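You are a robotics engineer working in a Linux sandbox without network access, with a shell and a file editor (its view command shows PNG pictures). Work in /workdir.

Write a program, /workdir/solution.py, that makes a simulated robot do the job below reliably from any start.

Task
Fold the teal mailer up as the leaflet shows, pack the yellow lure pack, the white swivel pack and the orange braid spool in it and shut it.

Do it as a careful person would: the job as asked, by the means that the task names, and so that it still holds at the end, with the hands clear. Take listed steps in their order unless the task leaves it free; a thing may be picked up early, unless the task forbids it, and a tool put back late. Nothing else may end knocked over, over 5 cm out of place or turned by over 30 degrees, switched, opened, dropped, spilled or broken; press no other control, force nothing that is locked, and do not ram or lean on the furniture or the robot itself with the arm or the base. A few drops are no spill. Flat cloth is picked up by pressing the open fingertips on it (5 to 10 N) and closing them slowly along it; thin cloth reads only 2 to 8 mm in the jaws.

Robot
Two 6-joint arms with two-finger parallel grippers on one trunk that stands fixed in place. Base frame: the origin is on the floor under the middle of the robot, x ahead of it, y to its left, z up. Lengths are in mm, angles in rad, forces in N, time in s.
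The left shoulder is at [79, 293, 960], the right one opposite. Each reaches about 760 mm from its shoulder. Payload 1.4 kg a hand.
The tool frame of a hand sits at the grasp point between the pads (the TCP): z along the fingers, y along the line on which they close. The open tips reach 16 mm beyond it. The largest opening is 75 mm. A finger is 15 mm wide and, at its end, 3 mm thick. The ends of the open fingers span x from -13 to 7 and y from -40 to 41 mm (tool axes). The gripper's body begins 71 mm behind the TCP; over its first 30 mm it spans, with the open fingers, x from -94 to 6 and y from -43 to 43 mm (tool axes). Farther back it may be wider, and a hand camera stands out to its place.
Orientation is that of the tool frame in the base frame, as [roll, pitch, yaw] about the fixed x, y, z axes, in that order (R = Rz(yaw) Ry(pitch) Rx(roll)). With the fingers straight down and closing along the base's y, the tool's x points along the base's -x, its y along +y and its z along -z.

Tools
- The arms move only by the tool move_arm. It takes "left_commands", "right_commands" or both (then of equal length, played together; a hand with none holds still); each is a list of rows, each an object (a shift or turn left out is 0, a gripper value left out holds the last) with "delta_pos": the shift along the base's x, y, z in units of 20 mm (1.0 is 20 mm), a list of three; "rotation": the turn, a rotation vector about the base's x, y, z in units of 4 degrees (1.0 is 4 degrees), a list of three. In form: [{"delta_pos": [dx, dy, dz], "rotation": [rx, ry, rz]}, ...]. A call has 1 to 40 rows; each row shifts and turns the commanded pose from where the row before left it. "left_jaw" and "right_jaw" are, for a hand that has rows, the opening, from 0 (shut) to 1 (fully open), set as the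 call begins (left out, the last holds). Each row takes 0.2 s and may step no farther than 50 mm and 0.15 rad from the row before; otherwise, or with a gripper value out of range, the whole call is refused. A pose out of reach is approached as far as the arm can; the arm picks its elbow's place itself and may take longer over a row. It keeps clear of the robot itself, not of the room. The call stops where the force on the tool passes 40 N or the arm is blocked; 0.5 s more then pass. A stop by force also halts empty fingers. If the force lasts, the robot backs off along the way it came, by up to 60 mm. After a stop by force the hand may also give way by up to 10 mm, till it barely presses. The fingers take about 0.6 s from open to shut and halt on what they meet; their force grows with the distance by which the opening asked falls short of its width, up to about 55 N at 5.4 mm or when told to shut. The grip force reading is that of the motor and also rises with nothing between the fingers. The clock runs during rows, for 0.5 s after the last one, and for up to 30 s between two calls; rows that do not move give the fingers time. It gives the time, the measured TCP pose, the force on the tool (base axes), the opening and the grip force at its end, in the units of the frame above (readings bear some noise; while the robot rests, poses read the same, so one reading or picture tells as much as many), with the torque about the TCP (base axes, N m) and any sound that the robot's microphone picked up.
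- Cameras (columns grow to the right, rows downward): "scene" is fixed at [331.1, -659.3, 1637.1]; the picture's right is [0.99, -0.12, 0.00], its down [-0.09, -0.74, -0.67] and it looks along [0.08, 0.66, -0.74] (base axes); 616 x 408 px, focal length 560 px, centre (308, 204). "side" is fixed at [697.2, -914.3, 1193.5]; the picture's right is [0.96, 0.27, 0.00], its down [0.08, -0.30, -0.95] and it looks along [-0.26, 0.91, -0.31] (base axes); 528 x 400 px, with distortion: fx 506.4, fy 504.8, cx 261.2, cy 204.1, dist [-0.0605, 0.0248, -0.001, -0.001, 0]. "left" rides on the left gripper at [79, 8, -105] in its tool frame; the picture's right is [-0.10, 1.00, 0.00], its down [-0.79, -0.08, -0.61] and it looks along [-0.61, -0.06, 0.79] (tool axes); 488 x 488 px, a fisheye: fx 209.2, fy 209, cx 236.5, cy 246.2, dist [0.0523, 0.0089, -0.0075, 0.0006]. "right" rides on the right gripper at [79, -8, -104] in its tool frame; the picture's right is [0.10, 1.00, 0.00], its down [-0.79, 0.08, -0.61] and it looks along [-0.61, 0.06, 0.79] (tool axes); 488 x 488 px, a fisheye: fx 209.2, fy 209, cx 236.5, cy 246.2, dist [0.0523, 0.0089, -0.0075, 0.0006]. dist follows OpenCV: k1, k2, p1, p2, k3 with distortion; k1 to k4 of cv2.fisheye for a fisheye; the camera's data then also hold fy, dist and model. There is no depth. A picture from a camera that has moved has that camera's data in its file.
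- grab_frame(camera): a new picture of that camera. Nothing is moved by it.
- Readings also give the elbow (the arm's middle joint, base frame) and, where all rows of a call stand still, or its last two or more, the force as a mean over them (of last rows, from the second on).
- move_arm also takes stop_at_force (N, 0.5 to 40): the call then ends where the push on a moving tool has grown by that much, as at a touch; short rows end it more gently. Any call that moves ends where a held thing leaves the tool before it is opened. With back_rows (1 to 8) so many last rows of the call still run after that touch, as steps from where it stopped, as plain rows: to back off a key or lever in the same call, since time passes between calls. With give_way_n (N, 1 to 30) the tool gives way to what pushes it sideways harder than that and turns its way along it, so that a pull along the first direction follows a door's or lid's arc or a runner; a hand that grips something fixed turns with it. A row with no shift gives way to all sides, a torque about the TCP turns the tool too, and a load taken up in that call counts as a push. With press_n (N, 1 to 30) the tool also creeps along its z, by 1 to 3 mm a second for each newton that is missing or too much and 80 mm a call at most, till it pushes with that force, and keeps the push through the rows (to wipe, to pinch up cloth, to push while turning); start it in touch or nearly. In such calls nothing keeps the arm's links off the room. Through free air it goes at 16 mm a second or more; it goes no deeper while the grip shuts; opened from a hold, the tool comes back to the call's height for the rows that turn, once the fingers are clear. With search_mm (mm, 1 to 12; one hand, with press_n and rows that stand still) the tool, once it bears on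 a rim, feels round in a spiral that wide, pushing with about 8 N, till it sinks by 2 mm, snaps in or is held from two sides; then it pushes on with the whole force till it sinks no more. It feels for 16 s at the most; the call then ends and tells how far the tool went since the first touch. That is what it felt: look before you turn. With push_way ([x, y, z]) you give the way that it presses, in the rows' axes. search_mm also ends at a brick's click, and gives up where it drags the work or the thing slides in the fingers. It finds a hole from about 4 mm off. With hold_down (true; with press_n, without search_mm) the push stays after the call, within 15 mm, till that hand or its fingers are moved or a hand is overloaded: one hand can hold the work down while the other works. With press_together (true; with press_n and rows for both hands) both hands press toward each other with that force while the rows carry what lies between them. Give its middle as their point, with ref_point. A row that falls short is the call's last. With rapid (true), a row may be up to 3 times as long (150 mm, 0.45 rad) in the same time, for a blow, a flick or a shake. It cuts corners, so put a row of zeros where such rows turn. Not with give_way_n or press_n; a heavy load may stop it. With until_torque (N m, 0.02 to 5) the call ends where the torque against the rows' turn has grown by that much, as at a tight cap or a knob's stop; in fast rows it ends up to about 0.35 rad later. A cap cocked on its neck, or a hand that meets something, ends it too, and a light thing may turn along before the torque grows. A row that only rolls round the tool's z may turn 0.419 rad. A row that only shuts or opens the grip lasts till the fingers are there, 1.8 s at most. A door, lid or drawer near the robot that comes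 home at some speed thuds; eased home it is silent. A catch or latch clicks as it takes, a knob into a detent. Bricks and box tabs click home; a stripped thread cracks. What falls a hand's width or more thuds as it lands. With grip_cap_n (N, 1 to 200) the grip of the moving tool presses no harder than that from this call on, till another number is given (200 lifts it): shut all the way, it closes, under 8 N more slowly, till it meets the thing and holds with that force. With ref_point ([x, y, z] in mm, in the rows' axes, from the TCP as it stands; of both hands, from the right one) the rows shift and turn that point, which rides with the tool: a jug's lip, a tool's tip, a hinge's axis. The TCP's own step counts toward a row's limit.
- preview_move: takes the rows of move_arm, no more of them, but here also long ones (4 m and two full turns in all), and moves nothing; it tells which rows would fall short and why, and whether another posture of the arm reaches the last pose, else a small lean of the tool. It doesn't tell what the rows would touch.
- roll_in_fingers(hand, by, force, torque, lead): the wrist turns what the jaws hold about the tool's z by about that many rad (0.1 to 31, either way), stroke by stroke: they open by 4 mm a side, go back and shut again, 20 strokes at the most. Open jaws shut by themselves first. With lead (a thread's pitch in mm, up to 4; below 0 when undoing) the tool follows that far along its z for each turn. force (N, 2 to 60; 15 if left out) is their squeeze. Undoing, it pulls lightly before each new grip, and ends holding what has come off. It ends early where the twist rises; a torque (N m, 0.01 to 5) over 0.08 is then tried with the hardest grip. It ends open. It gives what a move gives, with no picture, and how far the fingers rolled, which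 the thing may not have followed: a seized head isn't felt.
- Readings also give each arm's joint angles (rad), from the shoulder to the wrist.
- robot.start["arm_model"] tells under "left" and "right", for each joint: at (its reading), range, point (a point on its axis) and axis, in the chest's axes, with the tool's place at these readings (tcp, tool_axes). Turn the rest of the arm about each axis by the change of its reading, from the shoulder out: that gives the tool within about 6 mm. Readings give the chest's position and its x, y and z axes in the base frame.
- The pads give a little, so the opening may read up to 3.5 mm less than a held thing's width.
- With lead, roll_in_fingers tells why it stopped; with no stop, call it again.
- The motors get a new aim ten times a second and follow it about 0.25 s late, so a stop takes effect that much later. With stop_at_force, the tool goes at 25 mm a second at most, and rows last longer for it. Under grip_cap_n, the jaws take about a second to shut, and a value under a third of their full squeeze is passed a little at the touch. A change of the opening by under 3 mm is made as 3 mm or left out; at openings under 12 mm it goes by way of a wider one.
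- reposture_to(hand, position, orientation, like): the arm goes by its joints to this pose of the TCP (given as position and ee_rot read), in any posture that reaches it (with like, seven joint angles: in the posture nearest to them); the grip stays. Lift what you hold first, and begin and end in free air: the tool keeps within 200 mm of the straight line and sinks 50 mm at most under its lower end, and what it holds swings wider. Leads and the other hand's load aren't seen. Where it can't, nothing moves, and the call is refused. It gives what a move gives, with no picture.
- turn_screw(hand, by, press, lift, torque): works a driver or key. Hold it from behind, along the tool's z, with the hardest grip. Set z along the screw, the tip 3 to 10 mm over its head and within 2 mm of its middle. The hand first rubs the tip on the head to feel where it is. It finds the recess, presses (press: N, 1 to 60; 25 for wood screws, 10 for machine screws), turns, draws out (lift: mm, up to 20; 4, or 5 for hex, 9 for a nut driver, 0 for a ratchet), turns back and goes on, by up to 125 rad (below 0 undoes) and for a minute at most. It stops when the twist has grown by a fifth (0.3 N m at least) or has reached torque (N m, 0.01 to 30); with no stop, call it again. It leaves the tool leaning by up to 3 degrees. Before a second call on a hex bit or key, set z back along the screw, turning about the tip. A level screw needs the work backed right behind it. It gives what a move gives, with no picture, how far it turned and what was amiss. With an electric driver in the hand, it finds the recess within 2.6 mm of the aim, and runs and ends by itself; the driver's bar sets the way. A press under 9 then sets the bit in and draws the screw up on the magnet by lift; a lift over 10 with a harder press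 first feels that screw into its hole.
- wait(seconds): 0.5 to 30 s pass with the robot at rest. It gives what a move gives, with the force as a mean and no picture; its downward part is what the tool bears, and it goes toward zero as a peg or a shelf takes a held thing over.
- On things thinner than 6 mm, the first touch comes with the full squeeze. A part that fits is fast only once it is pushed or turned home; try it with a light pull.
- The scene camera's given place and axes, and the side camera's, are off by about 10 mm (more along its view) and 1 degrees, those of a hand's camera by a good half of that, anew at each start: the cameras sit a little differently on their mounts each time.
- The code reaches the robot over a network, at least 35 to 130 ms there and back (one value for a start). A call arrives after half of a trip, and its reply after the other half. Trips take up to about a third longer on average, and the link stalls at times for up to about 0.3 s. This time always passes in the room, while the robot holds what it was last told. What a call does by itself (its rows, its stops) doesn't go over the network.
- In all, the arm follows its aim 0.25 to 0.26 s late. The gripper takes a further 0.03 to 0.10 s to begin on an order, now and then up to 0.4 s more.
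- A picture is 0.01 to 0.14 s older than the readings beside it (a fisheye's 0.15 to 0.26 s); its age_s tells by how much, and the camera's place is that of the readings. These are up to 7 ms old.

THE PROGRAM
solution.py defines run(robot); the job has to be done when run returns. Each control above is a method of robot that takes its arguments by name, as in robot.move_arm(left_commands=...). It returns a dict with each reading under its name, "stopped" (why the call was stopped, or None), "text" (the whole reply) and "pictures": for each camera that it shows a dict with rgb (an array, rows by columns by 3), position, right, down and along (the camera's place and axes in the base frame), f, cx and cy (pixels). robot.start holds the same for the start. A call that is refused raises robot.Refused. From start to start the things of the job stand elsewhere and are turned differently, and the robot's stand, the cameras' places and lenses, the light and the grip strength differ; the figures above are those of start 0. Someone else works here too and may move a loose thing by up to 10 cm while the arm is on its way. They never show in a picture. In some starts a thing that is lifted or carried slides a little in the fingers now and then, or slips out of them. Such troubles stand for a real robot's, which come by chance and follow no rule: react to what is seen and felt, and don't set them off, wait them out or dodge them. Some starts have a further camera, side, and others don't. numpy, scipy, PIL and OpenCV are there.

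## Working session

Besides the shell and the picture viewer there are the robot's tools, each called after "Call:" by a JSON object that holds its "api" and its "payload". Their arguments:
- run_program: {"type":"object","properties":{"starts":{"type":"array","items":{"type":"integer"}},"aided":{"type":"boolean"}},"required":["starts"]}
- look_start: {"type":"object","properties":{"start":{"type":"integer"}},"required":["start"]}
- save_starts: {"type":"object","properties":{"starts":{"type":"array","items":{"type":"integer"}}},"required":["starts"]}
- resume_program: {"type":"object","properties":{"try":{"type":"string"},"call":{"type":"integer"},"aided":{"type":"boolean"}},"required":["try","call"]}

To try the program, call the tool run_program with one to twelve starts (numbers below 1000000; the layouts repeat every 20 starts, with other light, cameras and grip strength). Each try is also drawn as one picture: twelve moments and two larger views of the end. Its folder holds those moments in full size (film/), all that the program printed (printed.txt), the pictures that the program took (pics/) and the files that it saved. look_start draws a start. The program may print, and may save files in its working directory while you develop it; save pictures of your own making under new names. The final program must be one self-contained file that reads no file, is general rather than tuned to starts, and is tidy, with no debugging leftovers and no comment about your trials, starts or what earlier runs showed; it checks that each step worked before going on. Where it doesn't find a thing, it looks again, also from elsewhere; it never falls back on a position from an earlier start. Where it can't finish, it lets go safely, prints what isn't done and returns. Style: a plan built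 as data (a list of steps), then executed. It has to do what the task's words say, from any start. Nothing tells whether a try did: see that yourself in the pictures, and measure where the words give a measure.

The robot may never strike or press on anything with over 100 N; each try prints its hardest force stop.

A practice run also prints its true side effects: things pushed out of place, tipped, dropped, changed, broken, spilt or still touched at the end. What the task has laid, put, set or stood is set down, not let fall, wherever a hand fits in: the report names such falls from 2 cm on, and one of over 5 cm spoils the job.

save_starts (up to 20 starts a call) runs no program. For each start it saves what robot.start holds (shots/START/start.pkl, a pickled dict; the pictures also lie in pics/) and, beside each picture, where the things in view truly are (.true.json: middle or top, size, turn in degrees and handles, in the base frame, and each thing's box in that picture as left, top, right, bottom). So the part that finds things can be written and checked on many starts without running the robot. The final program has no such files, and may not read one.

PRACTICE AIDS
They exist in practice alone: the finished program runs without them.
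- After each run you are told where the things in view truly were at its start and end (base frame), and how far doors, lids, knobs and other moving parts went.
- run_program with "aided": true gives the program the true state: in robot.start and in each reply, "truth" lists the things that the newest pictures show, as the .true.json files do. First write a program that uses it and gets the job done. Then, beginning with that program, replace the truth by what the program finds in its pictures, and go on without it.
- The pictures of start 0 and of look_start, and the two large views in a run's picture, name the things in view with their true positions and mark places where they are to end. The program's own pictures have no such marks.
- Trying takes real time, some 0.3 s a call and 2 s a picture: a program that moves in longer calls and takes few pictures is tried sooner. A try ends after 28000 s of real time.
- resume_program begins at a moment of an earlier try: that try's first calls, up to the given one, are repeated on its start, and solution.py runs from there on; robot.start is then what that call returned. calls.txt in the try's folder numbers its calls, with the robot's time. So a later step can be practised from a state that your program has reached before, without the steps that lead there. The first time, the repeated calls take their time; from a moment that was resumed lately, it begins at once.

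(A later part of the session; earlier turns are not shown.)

```bash
cd /workdir; ls; ls runs | tail -20; wc -l src/*; cat dev/stub.py; cat src/h_steps.py
```

```text
dev
pics
runs
shots
solution.py
src
start0
tmp
072_start103
072_start105
072_start108
072_start116
073_start103
073_start105
074_start103
075_start103
076_start103
077_start103
078_start103
079_start103
080_start105
081_start105
082_start122
082_start124
082_start127
082_start131
082_start133
082_start139
      0 src/__pycache__
    173 src/a_geom.py
    371 src/b_arm.py
    154 src/c_blank.py
    156 src/c_shape.py
    117 src/d_calib.py
     81 src/e_a_things.py
    199 src/e_job.py
     67 src/g_moves.py
    433 src/h_steps.py
      6 src/head.txt
    192 src/i_pack.py
    181 src/j_shut.py
     99 src/k_plan.py
   2229 total
import sys; sys.path.insert(0,'/workdir/dev')
from devlib import *
def run(robot): execute(robot,tries=3)
from g_moves import *
# ---------------------------------------------------------------- steps: the flat blank

TURNING = station(345, 185)
RAISING = station(378, 162, 105)
STATIONS = {"left": station(420, 130), "right": station(420, 238)}      # by the hand that works
PACKING = station(405, 95)


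def upright(rig, place):
    """The left hand pointing down at a place, leaning as far as its reach needs."""
    away = np.r_[place[:2] - rig.arms["left"].points[0, :2], 0]
    lean = np.radians(np.clip((np.linalg.norm(away) - 400) * 0.2, 0, 35))
    away = unit(away)
    return pose(aim(away * np.sin(lean) - Z * np.cos(lean), -away), place + 5.5 * np.sin(lean) * Z)


def drag_blank(job, shift):
    """Slide the mailer by pressing on its floor."""
    rig = job.rig

    def at(offset):
        if job.angles["back"] > 35:
            return pose(place=offset) @ job.box @ finger((-10, 0, CARD / 2), 180, 86, Y)
        return upright(rig, job.box[:3, 3] + CARD / 2 * Z + offset)

    rig.travel("left", at(40 * Z), 0)
    press(rig, "left", at(0 * Z), 6)
    rig.push["left"] = 3 * unit(shift) - 6 * Z
    rig.slide("left", at(shift), step=5)
    job.place(pose(place=shift) @ job.box)
    rig.push["left"] = -6 * Z
    rig.hold("left")
    let_up(rig, "left", 40)


def spin_blank(job, by):
    """Turn the blank by pushing on the end of a lid wing."""
    rig, side = job.rig, np.sign(by)

    def at(angle, v, height=0):
        turned = job.box @ about((-70, 0, 0), turn(Z, angle))
        return upright(rig, apply(turned, (175, -side * v, height - CARD / 2)))

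    rig.travel("left", at(0, 145, 40), 0)
    press(rig, "left", at(0, 145), 3)
    for angle in np.linspace(0, by, int(abs(by) / 15) + 2):
        rig.push["left"] = 1.5 * side * turn(Z, angle) @ job.box[:3, 1] - 3 * Z
        rig.slide("left", at(angle, 134), step=5)
    rig.push["left"] = np.zeros(3)
    rig.slide("left", at(by, 140, 40))


def lay_out_blank(job):
    """Bring the blank to where one hand can get behind the lid and the other before it."""
    job.rig.travel("right", PARK["right"])
    for _ in range(12):
        job.find_flat()
        left = wrap(yaw_of(RAISING) - yaw_of(job.box))
        shift = gap(job.box, TURNING if left > 75 else RAISING)[:3] * (1, 1, 0)
        if np.linalg.norm(shift) > (14 if abs(left) < 6 else 25):
            drag_blank(job, shift + 8 * unit(shift))
        elif abs(left) >= 6:
            spin_blank(job, min(left, 55))
        else:
            return


def laid_out(job):
    return apart(job.box, RAISING) < 35


def start_flap(job, name, crease, length, force, grip, camera, most, seen_from):
    """Give a flat flap its first bend: one finger stands behind the crease, the other
    squeezes the flap's edge and tips it up."""
    rig, arm = job.rig, job.rig.arms["left"]

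    def straddle(tilt, width):
        lean = turn(-Y, tilt)
        foot = np.array([length + 4 - OPENING, 0, CARD / 2])
        return job.box @ crease @ pose(lean @ aim(-Z, camera), foot + lean @ [width / 2, 0, 0])

    if job.angles["back"] < 35 and not laid_out(job):
        lay_out_blank(job)
    rig.travel("right", PARK["right"])
    rig.travel("left", above(straddle(-2.3, OPENING), 50), OPENING)
    job.glance("left")
    rig.slide("left", above(straddle(-2.3, OPENING), 8))
    rig.settle("left")
    press(rig, "left", straddle(-2.3, OPENING), force)
    job.expect({name: job.angles[name]})
    rig.hold("left", rows=14, jaws={"left": 0}, grip_cap_n=grip)
    for tilt in (0, 3, 6, *np.linspace(10, most, 4)):
        rig.slide("left", straddle(tilt, arm.width))
        rig.log(tilt)
        if arm.width < length - 10:
            break
    else:
        rig.wait(10)
        job.expect({name: 14})
    rig.hold("left", rows=2, jaws={"left": arm.width + 10}, grip_cap_n=200)
    let_up(rig, "left", 70)
    job.observe("left", apply(crease, (length / 2, 0, 0)), seen_from, 32, 220)


def start_front_wall(job):
    start_flap(job, "front", crease_frame(180, FRONT, -25), WALL, 24, 10, -Y, 28, 115)


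def start_tuck(job):
    start_flap(job, "tuck", crease_frame(0, LID_END, -20), 51.5, 22, 9, Y, 21, 150)


# ---------------------------------------------------------------- steps: walls and ears

def raise_back_wall(job):
    """Lift the lid from its end until the back wall stands, then fold that far past upright."""
    rig, flat = job.rig, job.angles["back"] < 35
    if flat and (job.angles["tuck"] < 8 or not laid_out(job)):
        start_tuck(job)
    rig.travel("left", job.box @ finger((290, 0, 50), 0, 35, Y), 0)
    rig.travel("right", job.box @ finger((-25, 0, 65), 170, 38, Y), 0)
    job.glance("right")
    press(rig, "right", job.box @ finger((-25, 0, 3.5), 170, 38, Y), 15)
    job.glance("left")
    if flat:
        crease = job.box @ crease_frame(0, FRONT)
        scoop(rig, "left", *(job.box @ finger((u, 0, 2.5), 0, 35, Y) for u in (280, 245)))
        job.expect({"back": 66})
        lift = ((3, 170, 35), (5, 148, 35), (20, 144, 33), (42, 140, 28), (50, 105, 28))
        sweep(rig, "left", crease, [*lift, *arc((60, 72, 28), (90, 70, 35), (125, 70, 45))], Y, 0, 1, 6)
        rig.wait(4)
        sweep(rig, "left", crease, ((90, 70, 35), (50, 65, 28), (12, 170, 28)), Y)
        job.glance("left")
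        if job.angles["back"] < 40:
            raise Trouble("the lid did not come up")
    crease = job.box @ crease_frame(0, FRONT)
    sweep(rig, "left", crease, ((15, 130, 28), (25, 48, 28)), Y)
    job.expect({"back": 92, "lid": -8, "left back ear": -38, "right back ear": -38})
    force = sweep(rig, "left", crease, arc((75, 48, 30), (140, 48, 55)), Y, 0, 1, 10)
    rig.push["right"] = -7 * Z
    rig.hold("right")
    force = sweep(rig, "left", crease, arc((144, 48, 57), (158, 48, 58), step=4), Y, 0, force, 20)
    rig.wait(20)
    rig.log('held', force)
    sweep(rig, "left", crease, ((120, 48, 45), (90, 48, 35), (60, 60, 30)), Y)
    let_up(rig, "right", 70)
    rig.slide("left", job.box @ finger((130, 30, 160), 0, 45, Y), step=25)
    job.observe("right", (20, 0, 40), 185, 35, 270)


def raise_front_wall(job):
    rig = job.rig
    if job.setbacks and job.angles["front"] < 15:
        start_front_wall(job)
    shift = gap(job.box, RAISING)[:3] * (1, 1, 0)
    if np.linalg.norm(shift) > 35:
        rig.travel("right", PARK["right"])
        drag_blank(job, shift)
        job.observe("left")
    rig.travel("right", job.box @ finger((-135, 25, 60), 175, 38, Y), 0)
    rig.travel("left", job.box @ finger((-25, 25, 150), 90, 85, Y), 0)
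    rig.slide("left", job.box @ finger((-20, 25, 50), 90, 85, Y), step=20)
    job.glance("left")
    rig.slide("left", job.box @ finger((20, 25, 10), 180, 86, Y))
    press(rig, "left", job.box @ finger((20, 25, 1.5), 180, 86, Y), 17)
    job.glance("right")
    crease = job.box @ crease_frame(180, FRONT, -25)
    job.expect({"front": 83})
    scoop(rig, "right", *(crease @ finger((r, 0, 2.5), -5, 38, -Y) for r in (72, 48)))
    sweep(rig, "right", crease, arc((15, 48, 36), (45, 48, 33), (90, 48, 35), (143, 44, 42)), -Y, -5, 2, 10)
    rig.insist("right", crease[:3, :3] @ turn(-Y, 143) @ Z, 12)
    rig.wait(15)
    sweep(rig, "right", crease, ((120, 44, 38), (90, 44, 35), (60, 60, 35)), -Y, -5)
    let_up(rig, "right", 40)
    let_up(rig, "left", 30)
    rig.slide("left", *(job.box @ finger(p, 180, 86, Y) for p in ((-5, 25, 75), (-25, 25, 120))), step=12)
    rig.travel("right", PARK["right"])
    job.observe("left")


def take_hold(job, hand, along=55, lean=28):
    """Pinch the front wall from above, the hand leaning to its own side."""
    rig, side, tilt = job.rig, SIGN[hand], np.radians(lean)
    axes = aim(np.cos(tilt) * X - side * np.sin(tilt) * Y, side * Y)
    grip = MAILER.frames({"front": 89})["front"] @ pose(axes, (-FRONT - 33, side * along, 0))

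    def at(height):
        return job.box @ pose(place=(-40 * np.cos(np.radians(job.angles["front"])), 0, height)) @ grip

    rig.travel(hand, at(70), 36)
    job.glance(hand)
    rig.slide(hand, at(32))
    rig.settle(hand, 1.5)
    rig.slide(hand, at(0))
    rig.hold(hand, rows=3, jaws={hand: 0})
    job.holder, job.angles["front"] = hand, 89
    job.place(rig.aim(hand) @ inverse(grip))
    if not holds(job):
        raise Trouble("the front wall is not between the fingers")


def holds(job):
    arm = job.rig.arms[job.holder]
    u, v, z = apply(inverse(job.box), arm.tip()[:3, 3])
    job.rig.log('holds', round(u), round(v), round(z), arm.width, hands=[])
    return arm.width < 6 and abs(u + FRONT) < 12 and abs(v) < 80 and 15 < z < 50


def carry(job, goal):
    """Slide the pinched mailer over the table."""
    rig, hand = job.rig, job.holder
    grip = inverse(flattened(job.box)) @ rig.aim(hand)
    rig.push[hand] = -1.5 * Z
    rig.slide(hand, *(between(flattened(job.box), goal, k) @ grip for k in np.linspace(0, 1, 7)[1:]), step=10)
    job.place(goal)


def let_go(job):
    rig, hand = job.rig, job.holder
    if hand is not None:
        job.holder = None
        rig.push[hand] = np.zeros(3)
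        rig.hold(hand)
        rig.hold(hand, rows=2, jaws={hand: 25})
        let_up(rig, hand, 70)
        rig.travel(hand, PARK[hand])


def move_mailer(job, goal):
    """Slide the mailer to a station with a hand that can reach it; the hand keeps its hold."""
    rig = job.rig
    if job.holder is None:
        across = yaw_of(job.box) > 45
        hand = "right" if yaw_of(job.box) < -45 else "left"
        rig.travel(OTHER[hand], PARK[OTHER[hand]])
        take_hold(job, hand, *((30, 0) if across else ()))
    rig.travel(OTHER[job.holder], PARK[OTHER[job.holder]])
    carry(job, goal)


def hold_for(job, hand, goal):
    """Have the other hand hold the mailer down at a station, and look at it."""
    rig, holder, near = job.rig, OTHER[hand], 10 if job.setbacks else 22
    if job.holder == holder and apart(job.box, goal) < near and holds(job):
        return
    if job.holder == hand or abs(yaw_of(job.box)) > 45:
        move_mailer(job, goal)
    if job.holder != holder or not holds(job):
        let_go(job)
        rig.travel(hand, PARK[hand])
        take_hold(job, holder)
    if apart(job.box, goal) > near:
        move_mailer(job, goal)
    rig.push[holder] = -12 * Z
    rig.hold(holder, rows=2)
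    job.observe(hand)
    if apart(job.box, goal) > 40 or not holds(job):
        raise Trouble("the mailer slipped in the fingers")


def fold_ear(job, hand, wall):
    """Push an ear round its upright crease, well past square."""
    hold_for(job, hand, STATIONS[hand])
    rig, side, ear = job.rig, SIGN[hand], f"{hand} {wall} ear"
    frame = job.panel(wall)
    height = FRONT + 16 if wall == "back" else -FRONT - 20
    axes = (job.box @ finger((0, 0, 0), side * 113, 33, heading(side * 203)))[:3, :3]
    outside = pose(place=job.box[:3, :3] @ (0, side * 75, 25))
    start, goal = min(job.angles[ear], 45) - 20, 130 + 4 * job.setbacks

    def touch(angle, radius=38):
        out, _, up = on_flap(angle, radius, 5)
        return pose(axes, apply(frame, (height, side * (EAR + out), up)))

    rig.travel(hand, outside @ touch(start, 50), 0)
    job.glance(hand)
    frame = job.panel(wall)
    job.expect({ear: 80})
    rig.slide(hand, touch(start, 62), touch(start), step=12)
    for angle in (*np.arange(start + 20, goal - 12, 25), goal):
        way = frame[:3, :3] @ turn(side * X, angle) @ Z
        rig.push[hand] = 1.5 * way
        rig.slide(hand, touch(angle - 15), touch(angle), step=6)
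    rig.insist(hand, way, 4)
    rig.wait(10)
    rig.log('held', hands=[hand])
    rig.push[hand] = np.zeros(3)
    rig.slide(hand, touch(110), touch(80), touch(55), outside @ touch(20))
    job.observe(hand)


# ---------------------------------------------------------------- steps: the double side walls

def nudge_back_wall(job, hand):
    """Push the back wall upright from behind, so that its ear fits under the rim."""
    rig, side = job.rig, SIGN[hand]

    def touch(angle, along):
        place = apply(crease_frame(0, FRONT), on_flap(angle, 36, 7) + (0, side * along, 0))
        return job.box @ finger(place, side * 90, 26, -X)

    rig.travel(hand, above(touch(58, 150), 20), 0)
    job.glance(hand)
    rig.slide(hand, touch(58, 100), touch(58, 80), step=12)
    rig.slide(hand, touch(74, 80), step=4)
    rig.push[hand] = -1.5 * Z - job.box[:3, 0]
    rig.slide(hand, touch(91, 80), step=4)
    rig.insist(hand, -job.box[:3, 0], 6)
    rig.log('nudge', hands=[hand])
    rig.push[hand] = np.zeros(3)
    rig.slide(hand, touch(68, 80), above(touch(68, 150), 20))
    job.expect({"back": 88})


def astride(job, hand, x, z, lean, slant, width, swing=0):
    """The hand with its inner fingertip x outside its side's crease and z over it."""
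    side = SIGN[hand]
    axes = turn(Z, side * swing) @ turn(Y, lean)
    return job.box @ crease_frame(side * 90, SIDE) @ pose(
        axes @ turn(-side * X, slant) @ aim(-Z, side * Y), [x, 0, z] + axes[:, 0] * width / 2)


def push_side(job, hand, angle, radius, centre, force, lean, slant, width, swing=0):
    """Bring the inner fingertip to an angle about a centre, pushing on round it."""
    x, _, z = on_flap(angle, radius, 0) + centre
    job.rig.push[hand] = job.box[:3, :3] @ turn(Z, SIGN[hand] * 90) @ turn(-Y, angle) @ Z * force
    job.rig.slide(hand, astride(job, hand, x, z, lean, slant, width, swing), step=6, jaw=width)


def raise_side(job, hand):
    """Get a finger under a flat side, the other hand tipping the mailer, and stand it up."""
    rig, holder = job.rig, OTHER[hand]
    rig.travel(hand, astride(job, hand, 150, 45, 52, 0, 0, 15), 0)
    job.glance(hand)
    grip = rig.aim(holder)
    rig.push[holder] = np.zeros(3)
    rig.slide(holder, above(about(grip[:3, 3], turn(SIGN[hand] * job.box[:3, 0], 3.5)) @ grip, 9))
    scoop(rig, hand, *(astride(job, hand, x, 4, 52, 0, 0, 15) for x in (135, 106)))
    rig.slide(holder, grip)
    rig.push[holder] = -12 * Z
    rig.hold(holder, rows=2)
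    rig.log('under', hands=[hand])
    job.expect({f"{hand} outer": 90, f"{hand} rim": 12, f"{hand} inner": 11})
    for angle, slant, width, swing in ((15, 0, 0, 15), (35, 5, 0, 10), (55, 12, 0, 5), (70, 18, 30, 0),
                                       (85, 22, 58, 0), (100, 27, 58, 0)):
        push_side(job, hand, angle, 101, (0, 0, 0), 1.2, 53, slant, width, swing)
    job.fix({f"{hand} front ear": 90, f"{hand} back ear": 90})
    job.unknown.remove(f"{hand} inner")
    job.glance(hand)
    if job.angles[f"{hand} outer"] < 65:
        job.expect({f"{hand} outer": 0, f"{hand} inner": 0})
        raise Trouble(f"the {hand} side did not come up")


def squeeze_side(job, hand):
    """Press the inner wall against the outer one and stroke it down till its tabs click."""
    rig = job.rig
    rig.push[hand] = -0.5 * Z
    for width in (42, 30, 20):
        rig.hold(hand, rows=2, jaws={hand: width})
        rig.slide(hand, astride(job, hand, 2 - width, 18, 0, 35, width), step=4)
    for _ in range(4):
        rig.hold(hand, rows=2, jaws={hand: 14})
        rig.slide(hand, astride(job, hand, -12, 18, 0, 35, 14), step=4)
        rig.log(14, hands=[hand])
        rig.hold(hand, rows=5, jaws={hand: 9}, grip_cap_n=7)
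        rig.log('shut', rig.robot.last[hand + '_grasp_force'], hands=[hand])
        rig.push[hand] = -7 * Z
        rig.slide(hand, astride(job, hand, -7, 8, 0, 35, 9), step=2)
        rig.log('drag', rig.robot.last[hand + '_grasp_force'], hands=[hand])
        rig.push[hand] = np.zeros(3)
        rig.hold(hand, rows=2)
        if "click" in rig.heard:
            break
    rig.hold(hand, rows=2, jaws={hand: 30}, grip_cap_n=200)
    rig.log('open', hands=[hand])
    let_up(rig, hand, 72)


def press_rim(job, hand):
    """Lay the fingers across the rim and press it level."""
    rig = job.rig

    def across(height):
        return astride(job, hand, -24, WALL - 3 + height, 53, 35, 0)

    rig.hold(hand, rows=3, jaws={hand: 0})
    rig.slide(hand, across(35), step=12)
    job.glance(hand)
    if job.angles[f"{hand} outer"] > 80:
        press(rig, hand, across(0), 5)
        rig.push[hand] = -15 * Z
        rig.hold(hand, rows=3)
        rig.log('rim', hands=[hand])
        let_up(rig, hand, 30)
    rig.slide(hand, pose(place=job.box[:3, :3] @ (-20, SIGN[hand] * 70, 20)) @ rig.aim(hand), step=20)


def roll_side(job, hand):
    """Roll a side over its ears, one finger on the inner wall and one outside, and lock it."""
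    rig, (outer, rim, inner) = job.rig, (f"{hand} {name}" for name in ("outer", "rim", "inner"))
    if not job.setbacks:
        rig.heard = ""
    hold_for(job, hand, STATIONS[hand])
    if job.angles["back"] < 86 and job.angles[outer] < 30 and not job.locked:
        nudge_back_wall(job, hand)
    rolled, hinge = job.angles[rim] + job.angles[inner], (-3, 0, WALL)
    marks = [mark for mark in ((127, 50), (147, 42), (162, 35), (177, 26)) if mark[0] > min(rolled + 50, 160)]
    if rolled < 45 or job.angles[outer] < 25:
        raise_side(job, hand)
    else:
        x, _, z = on_flap(marks[0][0], 44, 0) + hinge
        rig.travel(hand, astride(job, hand, x + 95, z + 10, marks[0][1], 35, 58), 58)
        job.glance(hand)
    job.expect({outer: 90, rim: 90, inner: 90})
    for angle, lean in marks:
        push_side(job, hand, angle, 44, hinge, 1.8, lean, 35, 58)
    rig.log('over', hands=[hand])
    rig.push[hand] = -2.5 * Z
    rig.slide(hand, *(astride(job, hand, -48, z, lean, 35, 54) for z, lean in ((48, 17), (36, 9), (26, 3), (18, 0))),
              step=5, jaw=54)
    if rig.insist(hand, -Z, 8, within=1.5) > 8:
        let_up(rig, hand, 60)
        raise Trouble(f"the {hand} inner wall does not go down")
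    rig.log('down', hands=[hand])
    squeeze_side(job, hand)
    press_rim(job, hand)
    job.expect({outer: 90, rim: 90, inner: 90})
    job.observe(hand)
    if "click" in rig.heard and job.angles[outer] > 80 and job.angles[rim] + job.angles[inner] > 100:
        job.locked.add(hand)
        job.fix({outer: 90, rim: 91, inner: 88, "front": 89, "back": 88})wc: src/__pycache__: Is a directory
```

```bash
cd /workdir; cat src/b_arm.py; cat src/g_moves.py
```

```text
from a_geom import *
# ---------------------------------------------------------------- arms

JOINTS = [0, 1, 3, 4, 5, 6]
TIP = np.array([0.0, 0.0, 15.3])        # middle of the fingers' end, tool frame
OPENING = 75.0
GIVE = 0.15                             # rad that a hand may be turned to reach a place
STIFFNESS = np.array([80, 80, 80, 10, 10, 10.0])        # N m / rad
FRICTION = np.array([6, 2, 12, 11, 13, 13.5]) * 1e-3    # rad that a joint trails its aim
FRICTION_PER_LOAD = np.array([0, 2.0, 0, 0, 0, 0]) * 1e-3
SAG = np.array([0, 0.7, 0.7, 3.7, 1.7, 0]) * 1e-3       # rad / N m, beyond the motors
HANG = np.array([0, 0, 0, 2.9, 2.0, 0]) * 1e-3          # rad of play that the load takes up
SLACK = np.array([2.7, 1.1, 0.2, 0.4, 1.5, 1.2]) * 1e-3  # rad of play that motion takes up
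LINK_MASSES = (1.5, 1.0, 0.45, 0.4, 0.7)
# Slices of a finger: z and least x in the tip's frame, and its thickness there.
FINGER = ((0, -5.5, 2.5), (-12, -17, 5), (-25, -30, 8), (-40, -44, 13), (-55, -64, 19), (-70, -105, 25), (-86, -105, 25))
BALLS = np.array([*((x, y, -96, 12) for x in (-84, -58, -32, -6) for y in (-33, 0, 33)),
                  *((-44, 0, z, 32) for z in (-125, -150, -182)),
                  *((x, 0, -132, 12) for x in (10, 30, 50)), (86, 0, -129, 27)], float)
PLATFORM = np.eye(4), (-150, -400, 800), (160, 400, 890)
TABLE = 740.0                           # nominal height of the table top
TABLE_TOP = np.eye(4), (200, -900, 0), (1200, 900, TABLE)
LEAFLET = np.eye(4), (635, -400, 0), (1200, 900, 1010)
SHORT_ROW = re.compile(r"(\w+) hand out of reach.*?\(row (\d+): (.*?); short by ([\d.]+) mm and ([\d.]+) rad")
PARK = {"left": pose(aim(-Z, -X), (290, 430, 930)), "right": pose(aim(-Z, -X), (290, -330, 930))}
HUBS = [pose(turn(-Y, 35) @ aim(-Z, -X), (340, y, 990)) for y in (-120, 60, 240)]


class Arm:
    """Kinematics of one arm: as its motors read, and as it truly stands."""

    def __init__(self, name, start):
        model = start["arm_model"][name]
        chest = np.array(start["chest position"])
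        self.name = name
        self.home = np.array(model["at"])[JOINTS]
        self.limits = np.array(model["range"])[JOINTS]
        self.points = np.array(model["point"])[JOINTS] + chest
        self.axes = np.array([unit(model["axis"][j]) for j in JOINTS])
        self.skews = [skew(a) for a in self.axes]
        u, _, v = np.linalg.svd(np.array(model["tool_axes"]).T)
        self.tool = pose(u @ v, model["tcp"] + chest)
        self.lens = inverse(self.tool) @ View(start["pictures"][name]).pose
        self.offsets = np.zeros(6)
        self.mount = np.eye(4)
        self.stand = np.eye(4)
        self.read(start)
        self.wanted = self.q.copy()
        self.lean = np.zeros(6)
        self.trim = np.zeros(6)
        self.bend = np.zeros(6)
        self.burden = np.zeros((0, 4))      # balls that make up what the hand carries
        self.commanded = self.chain(self.home)[0]

    def read(self, reply):
        self.q = np.array(reply[self.name + "_joint angles"])[JOINTS]
        self.width = reply[self.name + "_gripper_width"]
        self.force = np.array(reply[self.name + "_ft_force"])
        read = Rotation.from_euler("xyz", reply[self.name + "_ee_rot"]).as_matrix()
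        self.reading = pose(read, reply[self.name + "_position"])

    def chain(self, q):
        """The tool's pose and the joints' points and axes at these angles."""
        r, t = np.eye(3), np.zeros(3)
        points, axes = np.empty((6, 3)), np.empty((6, 3))
        for j, (k, angle) in enumerate(zip(self.skews, q - self.home)):
            points[j], axes[j] = r @ self.points[j] + t, r @ self.axes[j]
            r = r @ (np.eye(3) + np.sin(angle) * k + (1 - np.cos(angle)) * k @ k)
            t = points[j] - r @ self.points[j]
        return pose(r, t) @ self.tool, points, axes

    def load(self, q):
        """Torque of the arm's own weight on each joint."""
        tool, p, axes = self.chain(q)
        centres = [(p[1] + p[2]) / 2, (p[2] + p[3]) / 2, (p[3] + p[4]) / 2, p[5],
                   apply(tool, [-44, 0, -95])]
        torque, moment, mass = np.zeros(6), np.zeros(3), 0.0
        for j in range(5, 0, -1):
            moment = moment + LINK_MASSES[j - 1] * centres[j - 1]
            mass += LINK_MASSES[j - 1]
            lever = (moment - mass * p[j]) * 9.81e-3
            torque[j] = axes[j, 1] * lever[0] - axes[j, 0] * lever[1]
        return torque

    def droop(self, q, lean=0.0):
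        load = self.load(q)
        return SAG * load + HANG * np.tanh(load / 0.1) - SLACK * lean

    def tip_at(self, angles):
        return self.stand @ self.chain(angles + self.offsets)[0] @ pose(place=TIP)

    def tip(self, q=None):
        """True pose of the fingers' end, now or with the motors at these angles."""
        return self.tip_at(self.q + self.droop(self.q, self.lean) - self.bend if q is None else q + self.droop(q))

    def camera(self, tip):
        return tip @ pose(place=-TIP) @ self.lens @ self.mount

    def balls(self, q, width):
        """Centres and radii of balls that make up the hand and the arm."""
        tool, points, axes = self.chain(q + self.offsets)
        tip = tool @ pose(place=TIP)
        fingers = [(x, side * (width + thick) / 2, z, thick / 2) for z, least, thick in FINGER
                   for x in np.linspace(least + thick / 2, 6 - thick / 2, 2 - int(z / 20)) for side in (1, -1)]
        hand = np.vstack([self.burden, fingers, BALLS])
        wrist = apply(tip, (-44, 0, -182))
        motor = wrist + 58 * axes[4] * np.sign((points[4] - wrist) @ axes[4])
        links = np.vstack([np.linspace(a, b, n) for a, b, n in (
            (wrist, motor, 3), (points[4], points[3], 3), (points[3], points[2], 9))])
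        return (apply(self.stand, np.vstack([apply(tip, hand[:, :3]), links])),
                np.r_[hand[:, 3], np.full(len(links), 36.0)])

    def jacobian(self, q):
        tool, points, axes = self.chain(q)
        tip = tool @ pose(place=TIP)
        return tip, np.vstack([np.cross(axes, tip[:3, 3] - points).T, axes.T])

    def solve(self, target, seed=None, margin=0.05, give=0.002):
        """Motor angles that truly put the fingers' end at the target, or None; at a joint's
        limit, the hand may be turned by `give` rad."""
        scale = np.array([200, 200, 200, 10, 10, 10.0])
        low, high = (self.limits + self.offsets[:, None] + [margin, -margin]).T
        low[2] = max(low[2], 0.4)
        q = np.clip((self.wanted if seed is None else seed) + self.offsets, low, high)
        target = inverse(self.stand) @ target

        def newton(jac, error):
            return np.linalg.solve(jac.T @ jac + 1e-5 * np.eye(6), jac.T @ error)

        for _ in range(40):
            tip, jac = self.jacobian(q)
            error, jac = gap(tip, target), jac / scale[:, None]
            step = newton(jac, error / scale)
            step = newton(jac * np.where(step < 0, q > low, q < high), error / scale)
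            if np.abs(step).max() < 1e-4:
                break
            q = np.clip(q + step * min(1, 0.5 / np.abs(step).max()), low, high)
        if np.linalg.norm(error[:3]) > 1 or np.linalg.norm(error[3:]) > give:
            return None
        return q - self.offsets - self.droop(q - self.offsets)

    def seed(self, target):
        """A plain elbow-up posture toward the target."""
        dx, dy = target[:2, 3] - self.points[0, :2]
        bearing = np.arctan2(dy, dx) * self.axes[0, 2]
        return np.array([bearing, 0.7, 1.4, 0.9, 1.57, 0.0])

    def reach(self, target, give=GIVE):
        for seed in (self.seed(target), self.wanted):
            q = self.solve(target, seed, 0.05, give)
            if q is not None:
                return q
        return None

    def order(self, q, push):
        """The pose to command so that the joints come to q and the tip pushes so."""
        self.lean = np.clip(self.lean + (q - self.wanted) / 1.5e-3, -1, 1)
        self.trim = self.trim * np.exp(-np.abs(q - self.wanted) / 0.15)
        self.wanted = q
        drag = FRICTION + FRICTION_PER_LOAD * np.abs(self.load(q))
        torque = self.jacobian(q)[1][:3].T @ push / 1e3
        self.bend = SAG * torque
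        aim_at = q + drag * self.lean + self.trim + torque / STIFFNESS + self.bend
        return self.chain(np.clip(aim_at, *(self.limits + [0.01, -0.01]).T))[0]


class Rig:
    """Both arms and the cameras, in terms of where the fingers' ends truly are."""

    def __init__(self, robot):
        self.robot = robot
        self.arms = {h: Arm(h, robot.start) for h in HANDS}
        self.push = {h: np.zeros(3) for h in HANDS}
        self.heard = ""
        self.blocks = []

    def update(self, reply):
        self.heard += str(reply.get("heard") or "")
        for arm in self.arms.values():
            arm.read(reply)

    def wait(self, seconds):
        self.update(self.robot.wait(seconds=seconds))

    def aim(self, hand):
        """The pose that the fingers' end is meant to have."""
        return self.arms[hand].tip(self.arms[hand].wanted)

    def look(self, hand):
        """A picture from a hand, once the arm has come to rest."""
        self.wait(0.7)
        view, arm = View(self.robot.grab_frame(camera=hand)["pictures"][hand]), self.arms[hand]
        view.tip, view.joints = arm.tip(), arm.q + arm.droop(arm.q, arm.lean)
        view.pose = arm.camera(view.tip)
        for arm in self.arms.values():
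            view.hide(*(part[len(arm.burden):] for part in arm.balls(arm.q, arm.width)))
        return view

    def play(self, paths, jaws=None, **options):
        """Send one row for each joint waypoint."""
        count = max(len(p) for p in paths.values())
        paths = {h: list(p) + [p[-1]] * (count - len(p)) for h, p in paths.items()}
        poses, waypoint_of_row = {h: [self.arms[h].commanded] for h in paths}, []
        for i in range(count):
            goals = {h: self.arms[h].order(p[i], self.push[h]) for h, p in paths.items()}
            parts = 1 + int(max(length_in(gap(poses[h][-1], goals[h]), 48, 0.145) for h in paths))
            waypoint_of_row += [i] * parts
            for h in paths:
                poses[h] += [between(poses[h][-1], goals[h], k / parts) for k in range(1, parts + 1)]
        for first in range(0, len(waypoint_of_row), 40):
            stop, row = self.send({h: p[first:first + 41] for h, p in poses.items()}, jaws or {}, options)
            if stop is None:
                continue
            if "left the tool" in stop and not any(len(self.arms[h].burden) for h in paths):
                return self.play({h: p[waypoint_of_row[first + row - 1]:] for h, p in paths.items()}, **options)
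            for h in paths:
                arm = self.arms[h]
                arm.wanted, arm.lean = arm.q.copy(), np.zeros(6)
                arm.bend, self.push[h] = np.zeros(6), np.zeros(3)
            raise Trouble(f"the arm was stopped: {stop}")

    def send(self, poses, jaws, options):
        """One call through commanded poses; returns why it ended early, or None, and its last row."""
        call = {h + "_jaw": float(np.clip(width / OPENING, 0, 1)) for h, width in jaws.items()}
        for h, p in poses.items():
            call[h + "_commands"] = [{"delta_pos": (g[:3] / 20).tolist(), "rotation": (g[3:] / np.radians(4)).tolist()}
                                     for g in map(gap, p, p[1:])]
            self.arms[h].commanded, last = p[-1], len(p) - 1
        reply = self.robot.move_arm(**call, **options)
        self.update(reply)
        stop, short = reply["stopped"], {h: found for h, *found in SHORT_ROW.findall(reply["text"])}
        if stop:
            for h, arm in self.arms.items():
                arm.commanded = arm.reading
            for h in set(HANDS) - set(poses):
                self.hold(h, rows=2)
            row = re.search(r"row (\d+)", stop)
            return stop, min(int(row[1]), last) if row else last
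        for row, why, *_ in short.values():
            for h, p in poses.items():
                before, after = p[int(row) - 1:int(row) + 1]
                missing = np.array(short[h][2:] if h in short else (0, 0), float)
                whole = np.linalg.norm(gap(before, after).reshape(2, 3), axis=1) + 1e-9
                self.arms[h].commanded = between(after, before, np.minimum(missing / whole, 1).repeat(3))
            return why, int(row)
        return None, last

    def restate(self, hand):
        """Give the commanded pose outright, in free air: a row that fell short leaves it in doubt."""
        arm = self.arms[hand]
        self.update(self.robot.reposture_to(
            hand=hand, position=arm.commanded[:3, 3].tolist(), like=np.insert(arm.q, 2, 0).tolist(),
            orientation=Rotation.from_matrix(arm.commanded[:3, :3]).as_euler("xyz").tolist()))

    def line(self, hand, targets, step=8.0, swing=0.06):
        """Joint waypoints along straight lines through the targets."""
        arm = self.arms[hand]
        q, path = arm.wanted, []
        here = arm.tip(q)
        for target in targets:
            count = 1 + int(length_in(gap(here, target), step, swing))
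            for i in range(1, count + 1):
                q = arm.solve(between(here, target, i / count), q, 0.03, GIVE)
                if q is None:
                    raise Trouble(f"the {hand} hand cannot reach {target[:3, 3].round()}")
                path.append(q)
            here = target
        return path

    def slide(self, hand, *targets, step=8.0, swing=0.06, jaw=None, **options):
        jaws = None if jaw is None else {hand: jaw}
        self.play({hand: self.line(hand, targets, step, swing)}, jaws, **options)

    def swing(self, hand, start, end, step=35.0):
        """Joint waypoints on a straight line in joint space."""
        arm = self.arms[hand]
        far = np.linalg.norm(gap(arm.tip(start), arm.tip(end))[:3])
        count = int(max(far / step, np.linalg.norm(end - start) * 3.4 / step * 2.5)) + 2
        return list(np.linspace(start, end, count + 1)[1:])

    def clearance(self, hand, postures, width, blocks=None):
        """For each posture, how far the arm stays from the other arm and from some or all known things."""
        other = self.arms[OTHER[hand]]
        balls = [self.arms[hand].balls(q, width) for q in postures]
        centres, radii = np.array([c for c, _ in balls]), balls[0][1]
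        theirs, their_radii = other.balls(other.q, other.width)
        nearest = (cdist(centres.reshape(-1, 3), theirs) - their_radii).min(1).reshape(len(balls), -1)
        for frame, low, high in (PLATFORM, LEAFLET, *([TABLE_TOP, *self.blocks] if blocks is None else blocks)):
            local = apply(inverse(frame), centres)
            nearest = np.minimum(nearest, np.linalg.norm(local - np.clip(local, low, high), axis=-1))
        return (nearest - radii).min(1)

    def route(self, hand, goal, width):
        """The shortest way to a posture, over a few turning points, that keeps clear of things."""
        arm = self.arms[hand]
        ends = [arm.wanted, goal]
        tips = [arm.tip(q) for q in ends]
        room = self.clearance(hand, ends, width)
        stops = list(ends)

        def cost(a, b):
            path = self.swing(hand, a, b, 12)
            places = np.array([arm.chain(q)[0][:3, 3] for q in [*ends, *path]])
            needed = np.minimum((room + 0.2 * cdist(places[2:], places[:2])).min(1) - 2, 20)
            return len(path) + 200 * np.maximum(needed - self.clearance(hand, path, width), 0).max()

        if cost(*ends) > len(self.swing(hand, *ends, 12)):
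            for q, tip in zip(ends, tips):
                out = SIGN[hand] * Y
                for shift in (-60 * tip[:3, 2], 70 * Z, 140 * Z, 50 * Z - 90 * X, 50 * Z + 100 * out):
                    stops.append(arm.solve(pose(place=shift) @ tip, q))
            stops += [arm.reach(p) for p in (PARK[hand], *HUBS)]
            stops = [q for q in stops if q is not None]
        costs = np.zeros((len(stops), len(stops)))
        for i, j in zip(*np.triu_indices(len(stops), 1)):
            costs[i, j] = cost(stops[i], stops[j])
        before = dijkstra(costs, directed=False, indices=1, return_predecessors=True)[1]
        path, here = [], 0
        while here != 1:
            path += self.swing(hand, stops[here], stops[before[here]])
            here = before[here]
        return path

    def travel(self, hand, goal, jaw=None):
        """Move through free air, by the joints."""
        arm = self.arms[hand]
        q = arm.reach(goal) if goal.ndim == 2 else goal
        if q is None:
            raise Trouble(f"the {hand} hand cannot reach {goal[:3, 3].round()}")
        if np.abs(q - arm.wanted).max() < 1e-3 and (jaw is None or abs(jaw - arm.width) < 3):
            return
        path = self.route(hand, q, arm.width if jaw is None else jaw)
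        self.play({hand: path}, None if jaw is None else {hand: jaw})

    def hold(self, *hands, rows=1, jaws=None, **options):
        self.play({h: [self.arms[h].wanted] * rows for h in hands}, jaws, **options)

    def miss(self, hand):
        """How far the fingers' end is from where it is wanted."""
        arm = self.arms[hand]
        return gap(arm.tip(arm.wanted + arm.bend), arm.tip(arm.q))[:3]

    def settle(self, hand, within=0.8, tries=5, most=0.012):
        """Nudge the joints, by so many rad at most, until they stand where they are wanted."""
        arm = self.arms[hand]
        for _ in range(tries):
            error = arm.wanted + arm.bend - arm.q
            if np.linalg.norm(self.miss(hand)) < within and np.abs(error).max() < 0.01:
                break
            lever = np.linalg.norm(arm.jacobian(arm.q)[1][:3], axis=0)
            off = np.abs(error) * lever > within / 2
            behind = off & (error * arm.lean > 0.5 * np.abs(error))
            arm.trim = np.clip(arm.trim + np.where(behind, error, 0), -most, most)
            past = off & ~behind
            arm.trim = np.where(past, 0.5 * arm.trim, arm.trim)
            arm.lean = np.where(past, 0.85 * np.sign(error), arm.lean)
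            self.hold(hand)
        return self.miss(hand)

    def insist(self, hand, way, most, within=0.7, tries=8):
        """Push harder along a way, up to a force, until the fingers' end is as far as wanted."""
        arm = self.arms[hand]
        levers = arm.jacobian(arm.q)[1][:3].T @ way
        stiffness = 1e3 / (levers**2 / STIFFNESS).sum()
        for _ in range(tries):
            short, spare = -self.miss(hand) @ way, most - self.push[hand] @ way
            if short < within or spare < 0.05:
                break
            self.push[hand] = self.push[hand] + way * min(stiffness * short + 0.15, spare)
            self.hold(hand)
        return -self.miss(hand) @ way
from e_job import *
# ---------------------------------------------------------------- moves


def finger(place, azimuth, elevation, camera):
    """Fingers' end at a place, the hand lying toward the azimuth at that elevation."""
    e = np.radians(elevation)
    return pose(aim(-np.cos(e) * heading(azimuth) - np.sin(e) * Z, camera), place)


def above(target, height):
    return pose(place=height * Z) @ target


def behind(target, distance):
    return target @ pose(place=-distance * Z)


def crease_frame(outward, distance, along=0.0):
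    """Frame on a crease of the flat blank: x toward the flap, y along the crease."""
    return pose(turn(Z, outward)) @ pose(place=(distance, along, 0))


def on_flap(angle, radius, off):
    """A point off the outer face of a flap that stands at this angle, in its crease's frame."""
    return turn(-Y, angle) @ [radius, 0, -off]


def arc(*marks, step=12):
    """Marks that begin with an angle, with more filled in between them."""
    path = [marks[0]]
    for a, b in zip(marks, marks[1:]):
        path += list(np.linspace(a, b, int(abs(b[0] - a[0]) / step) + 2)[1:])
    return path


def press(rig, hand, target, force):
    """Set the fingers down at the target and bear on it."""
    rig.slide(hand, above(target, 5), step=15)
    rig.slide(hand, target)
    rig.push[hand] = -force * Z
    rig.hold(hand, rows=2)


def let_up(rig, hand, height):
    rig.push[hand] = np.zeros(3)
    rig.slide(hand, above(rig.aim(hand), height), step=12)


def scoop(rig, hand, start, end):
    """Slide the shut fingers just over the table, under a flap's raised edge."""
    rig.slide(hand, above(start, 6), step=15)
    rig.slide(hand, start)
    rig.settle(hand)
    rig.slide(hand, end, step=5)


def sweep(rig, hand, crease, path, camera, azimuth=0, force=0.0, most=0.0):
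    """Push a flap round its crease along (angle, radius, hand's elevation) marks, with
    just the force that it takes; returns that force."""
    for angle, radius, elevation in path:
        way = crease[:3, :3] @ turn(-Y, angle) @ Z
        rig.push[hand] = way * force
        rig.slide(hand, crease @ finger(on_flap(angle, radius, 3.5), azimuth, elevation, camera), step=6)
        short = rig.insist(hand, way, most, within=2.0, tries=3)
        force = max(rig.push[hand] @ way + 0.2 * min(short, 0), 0)
    return force
```

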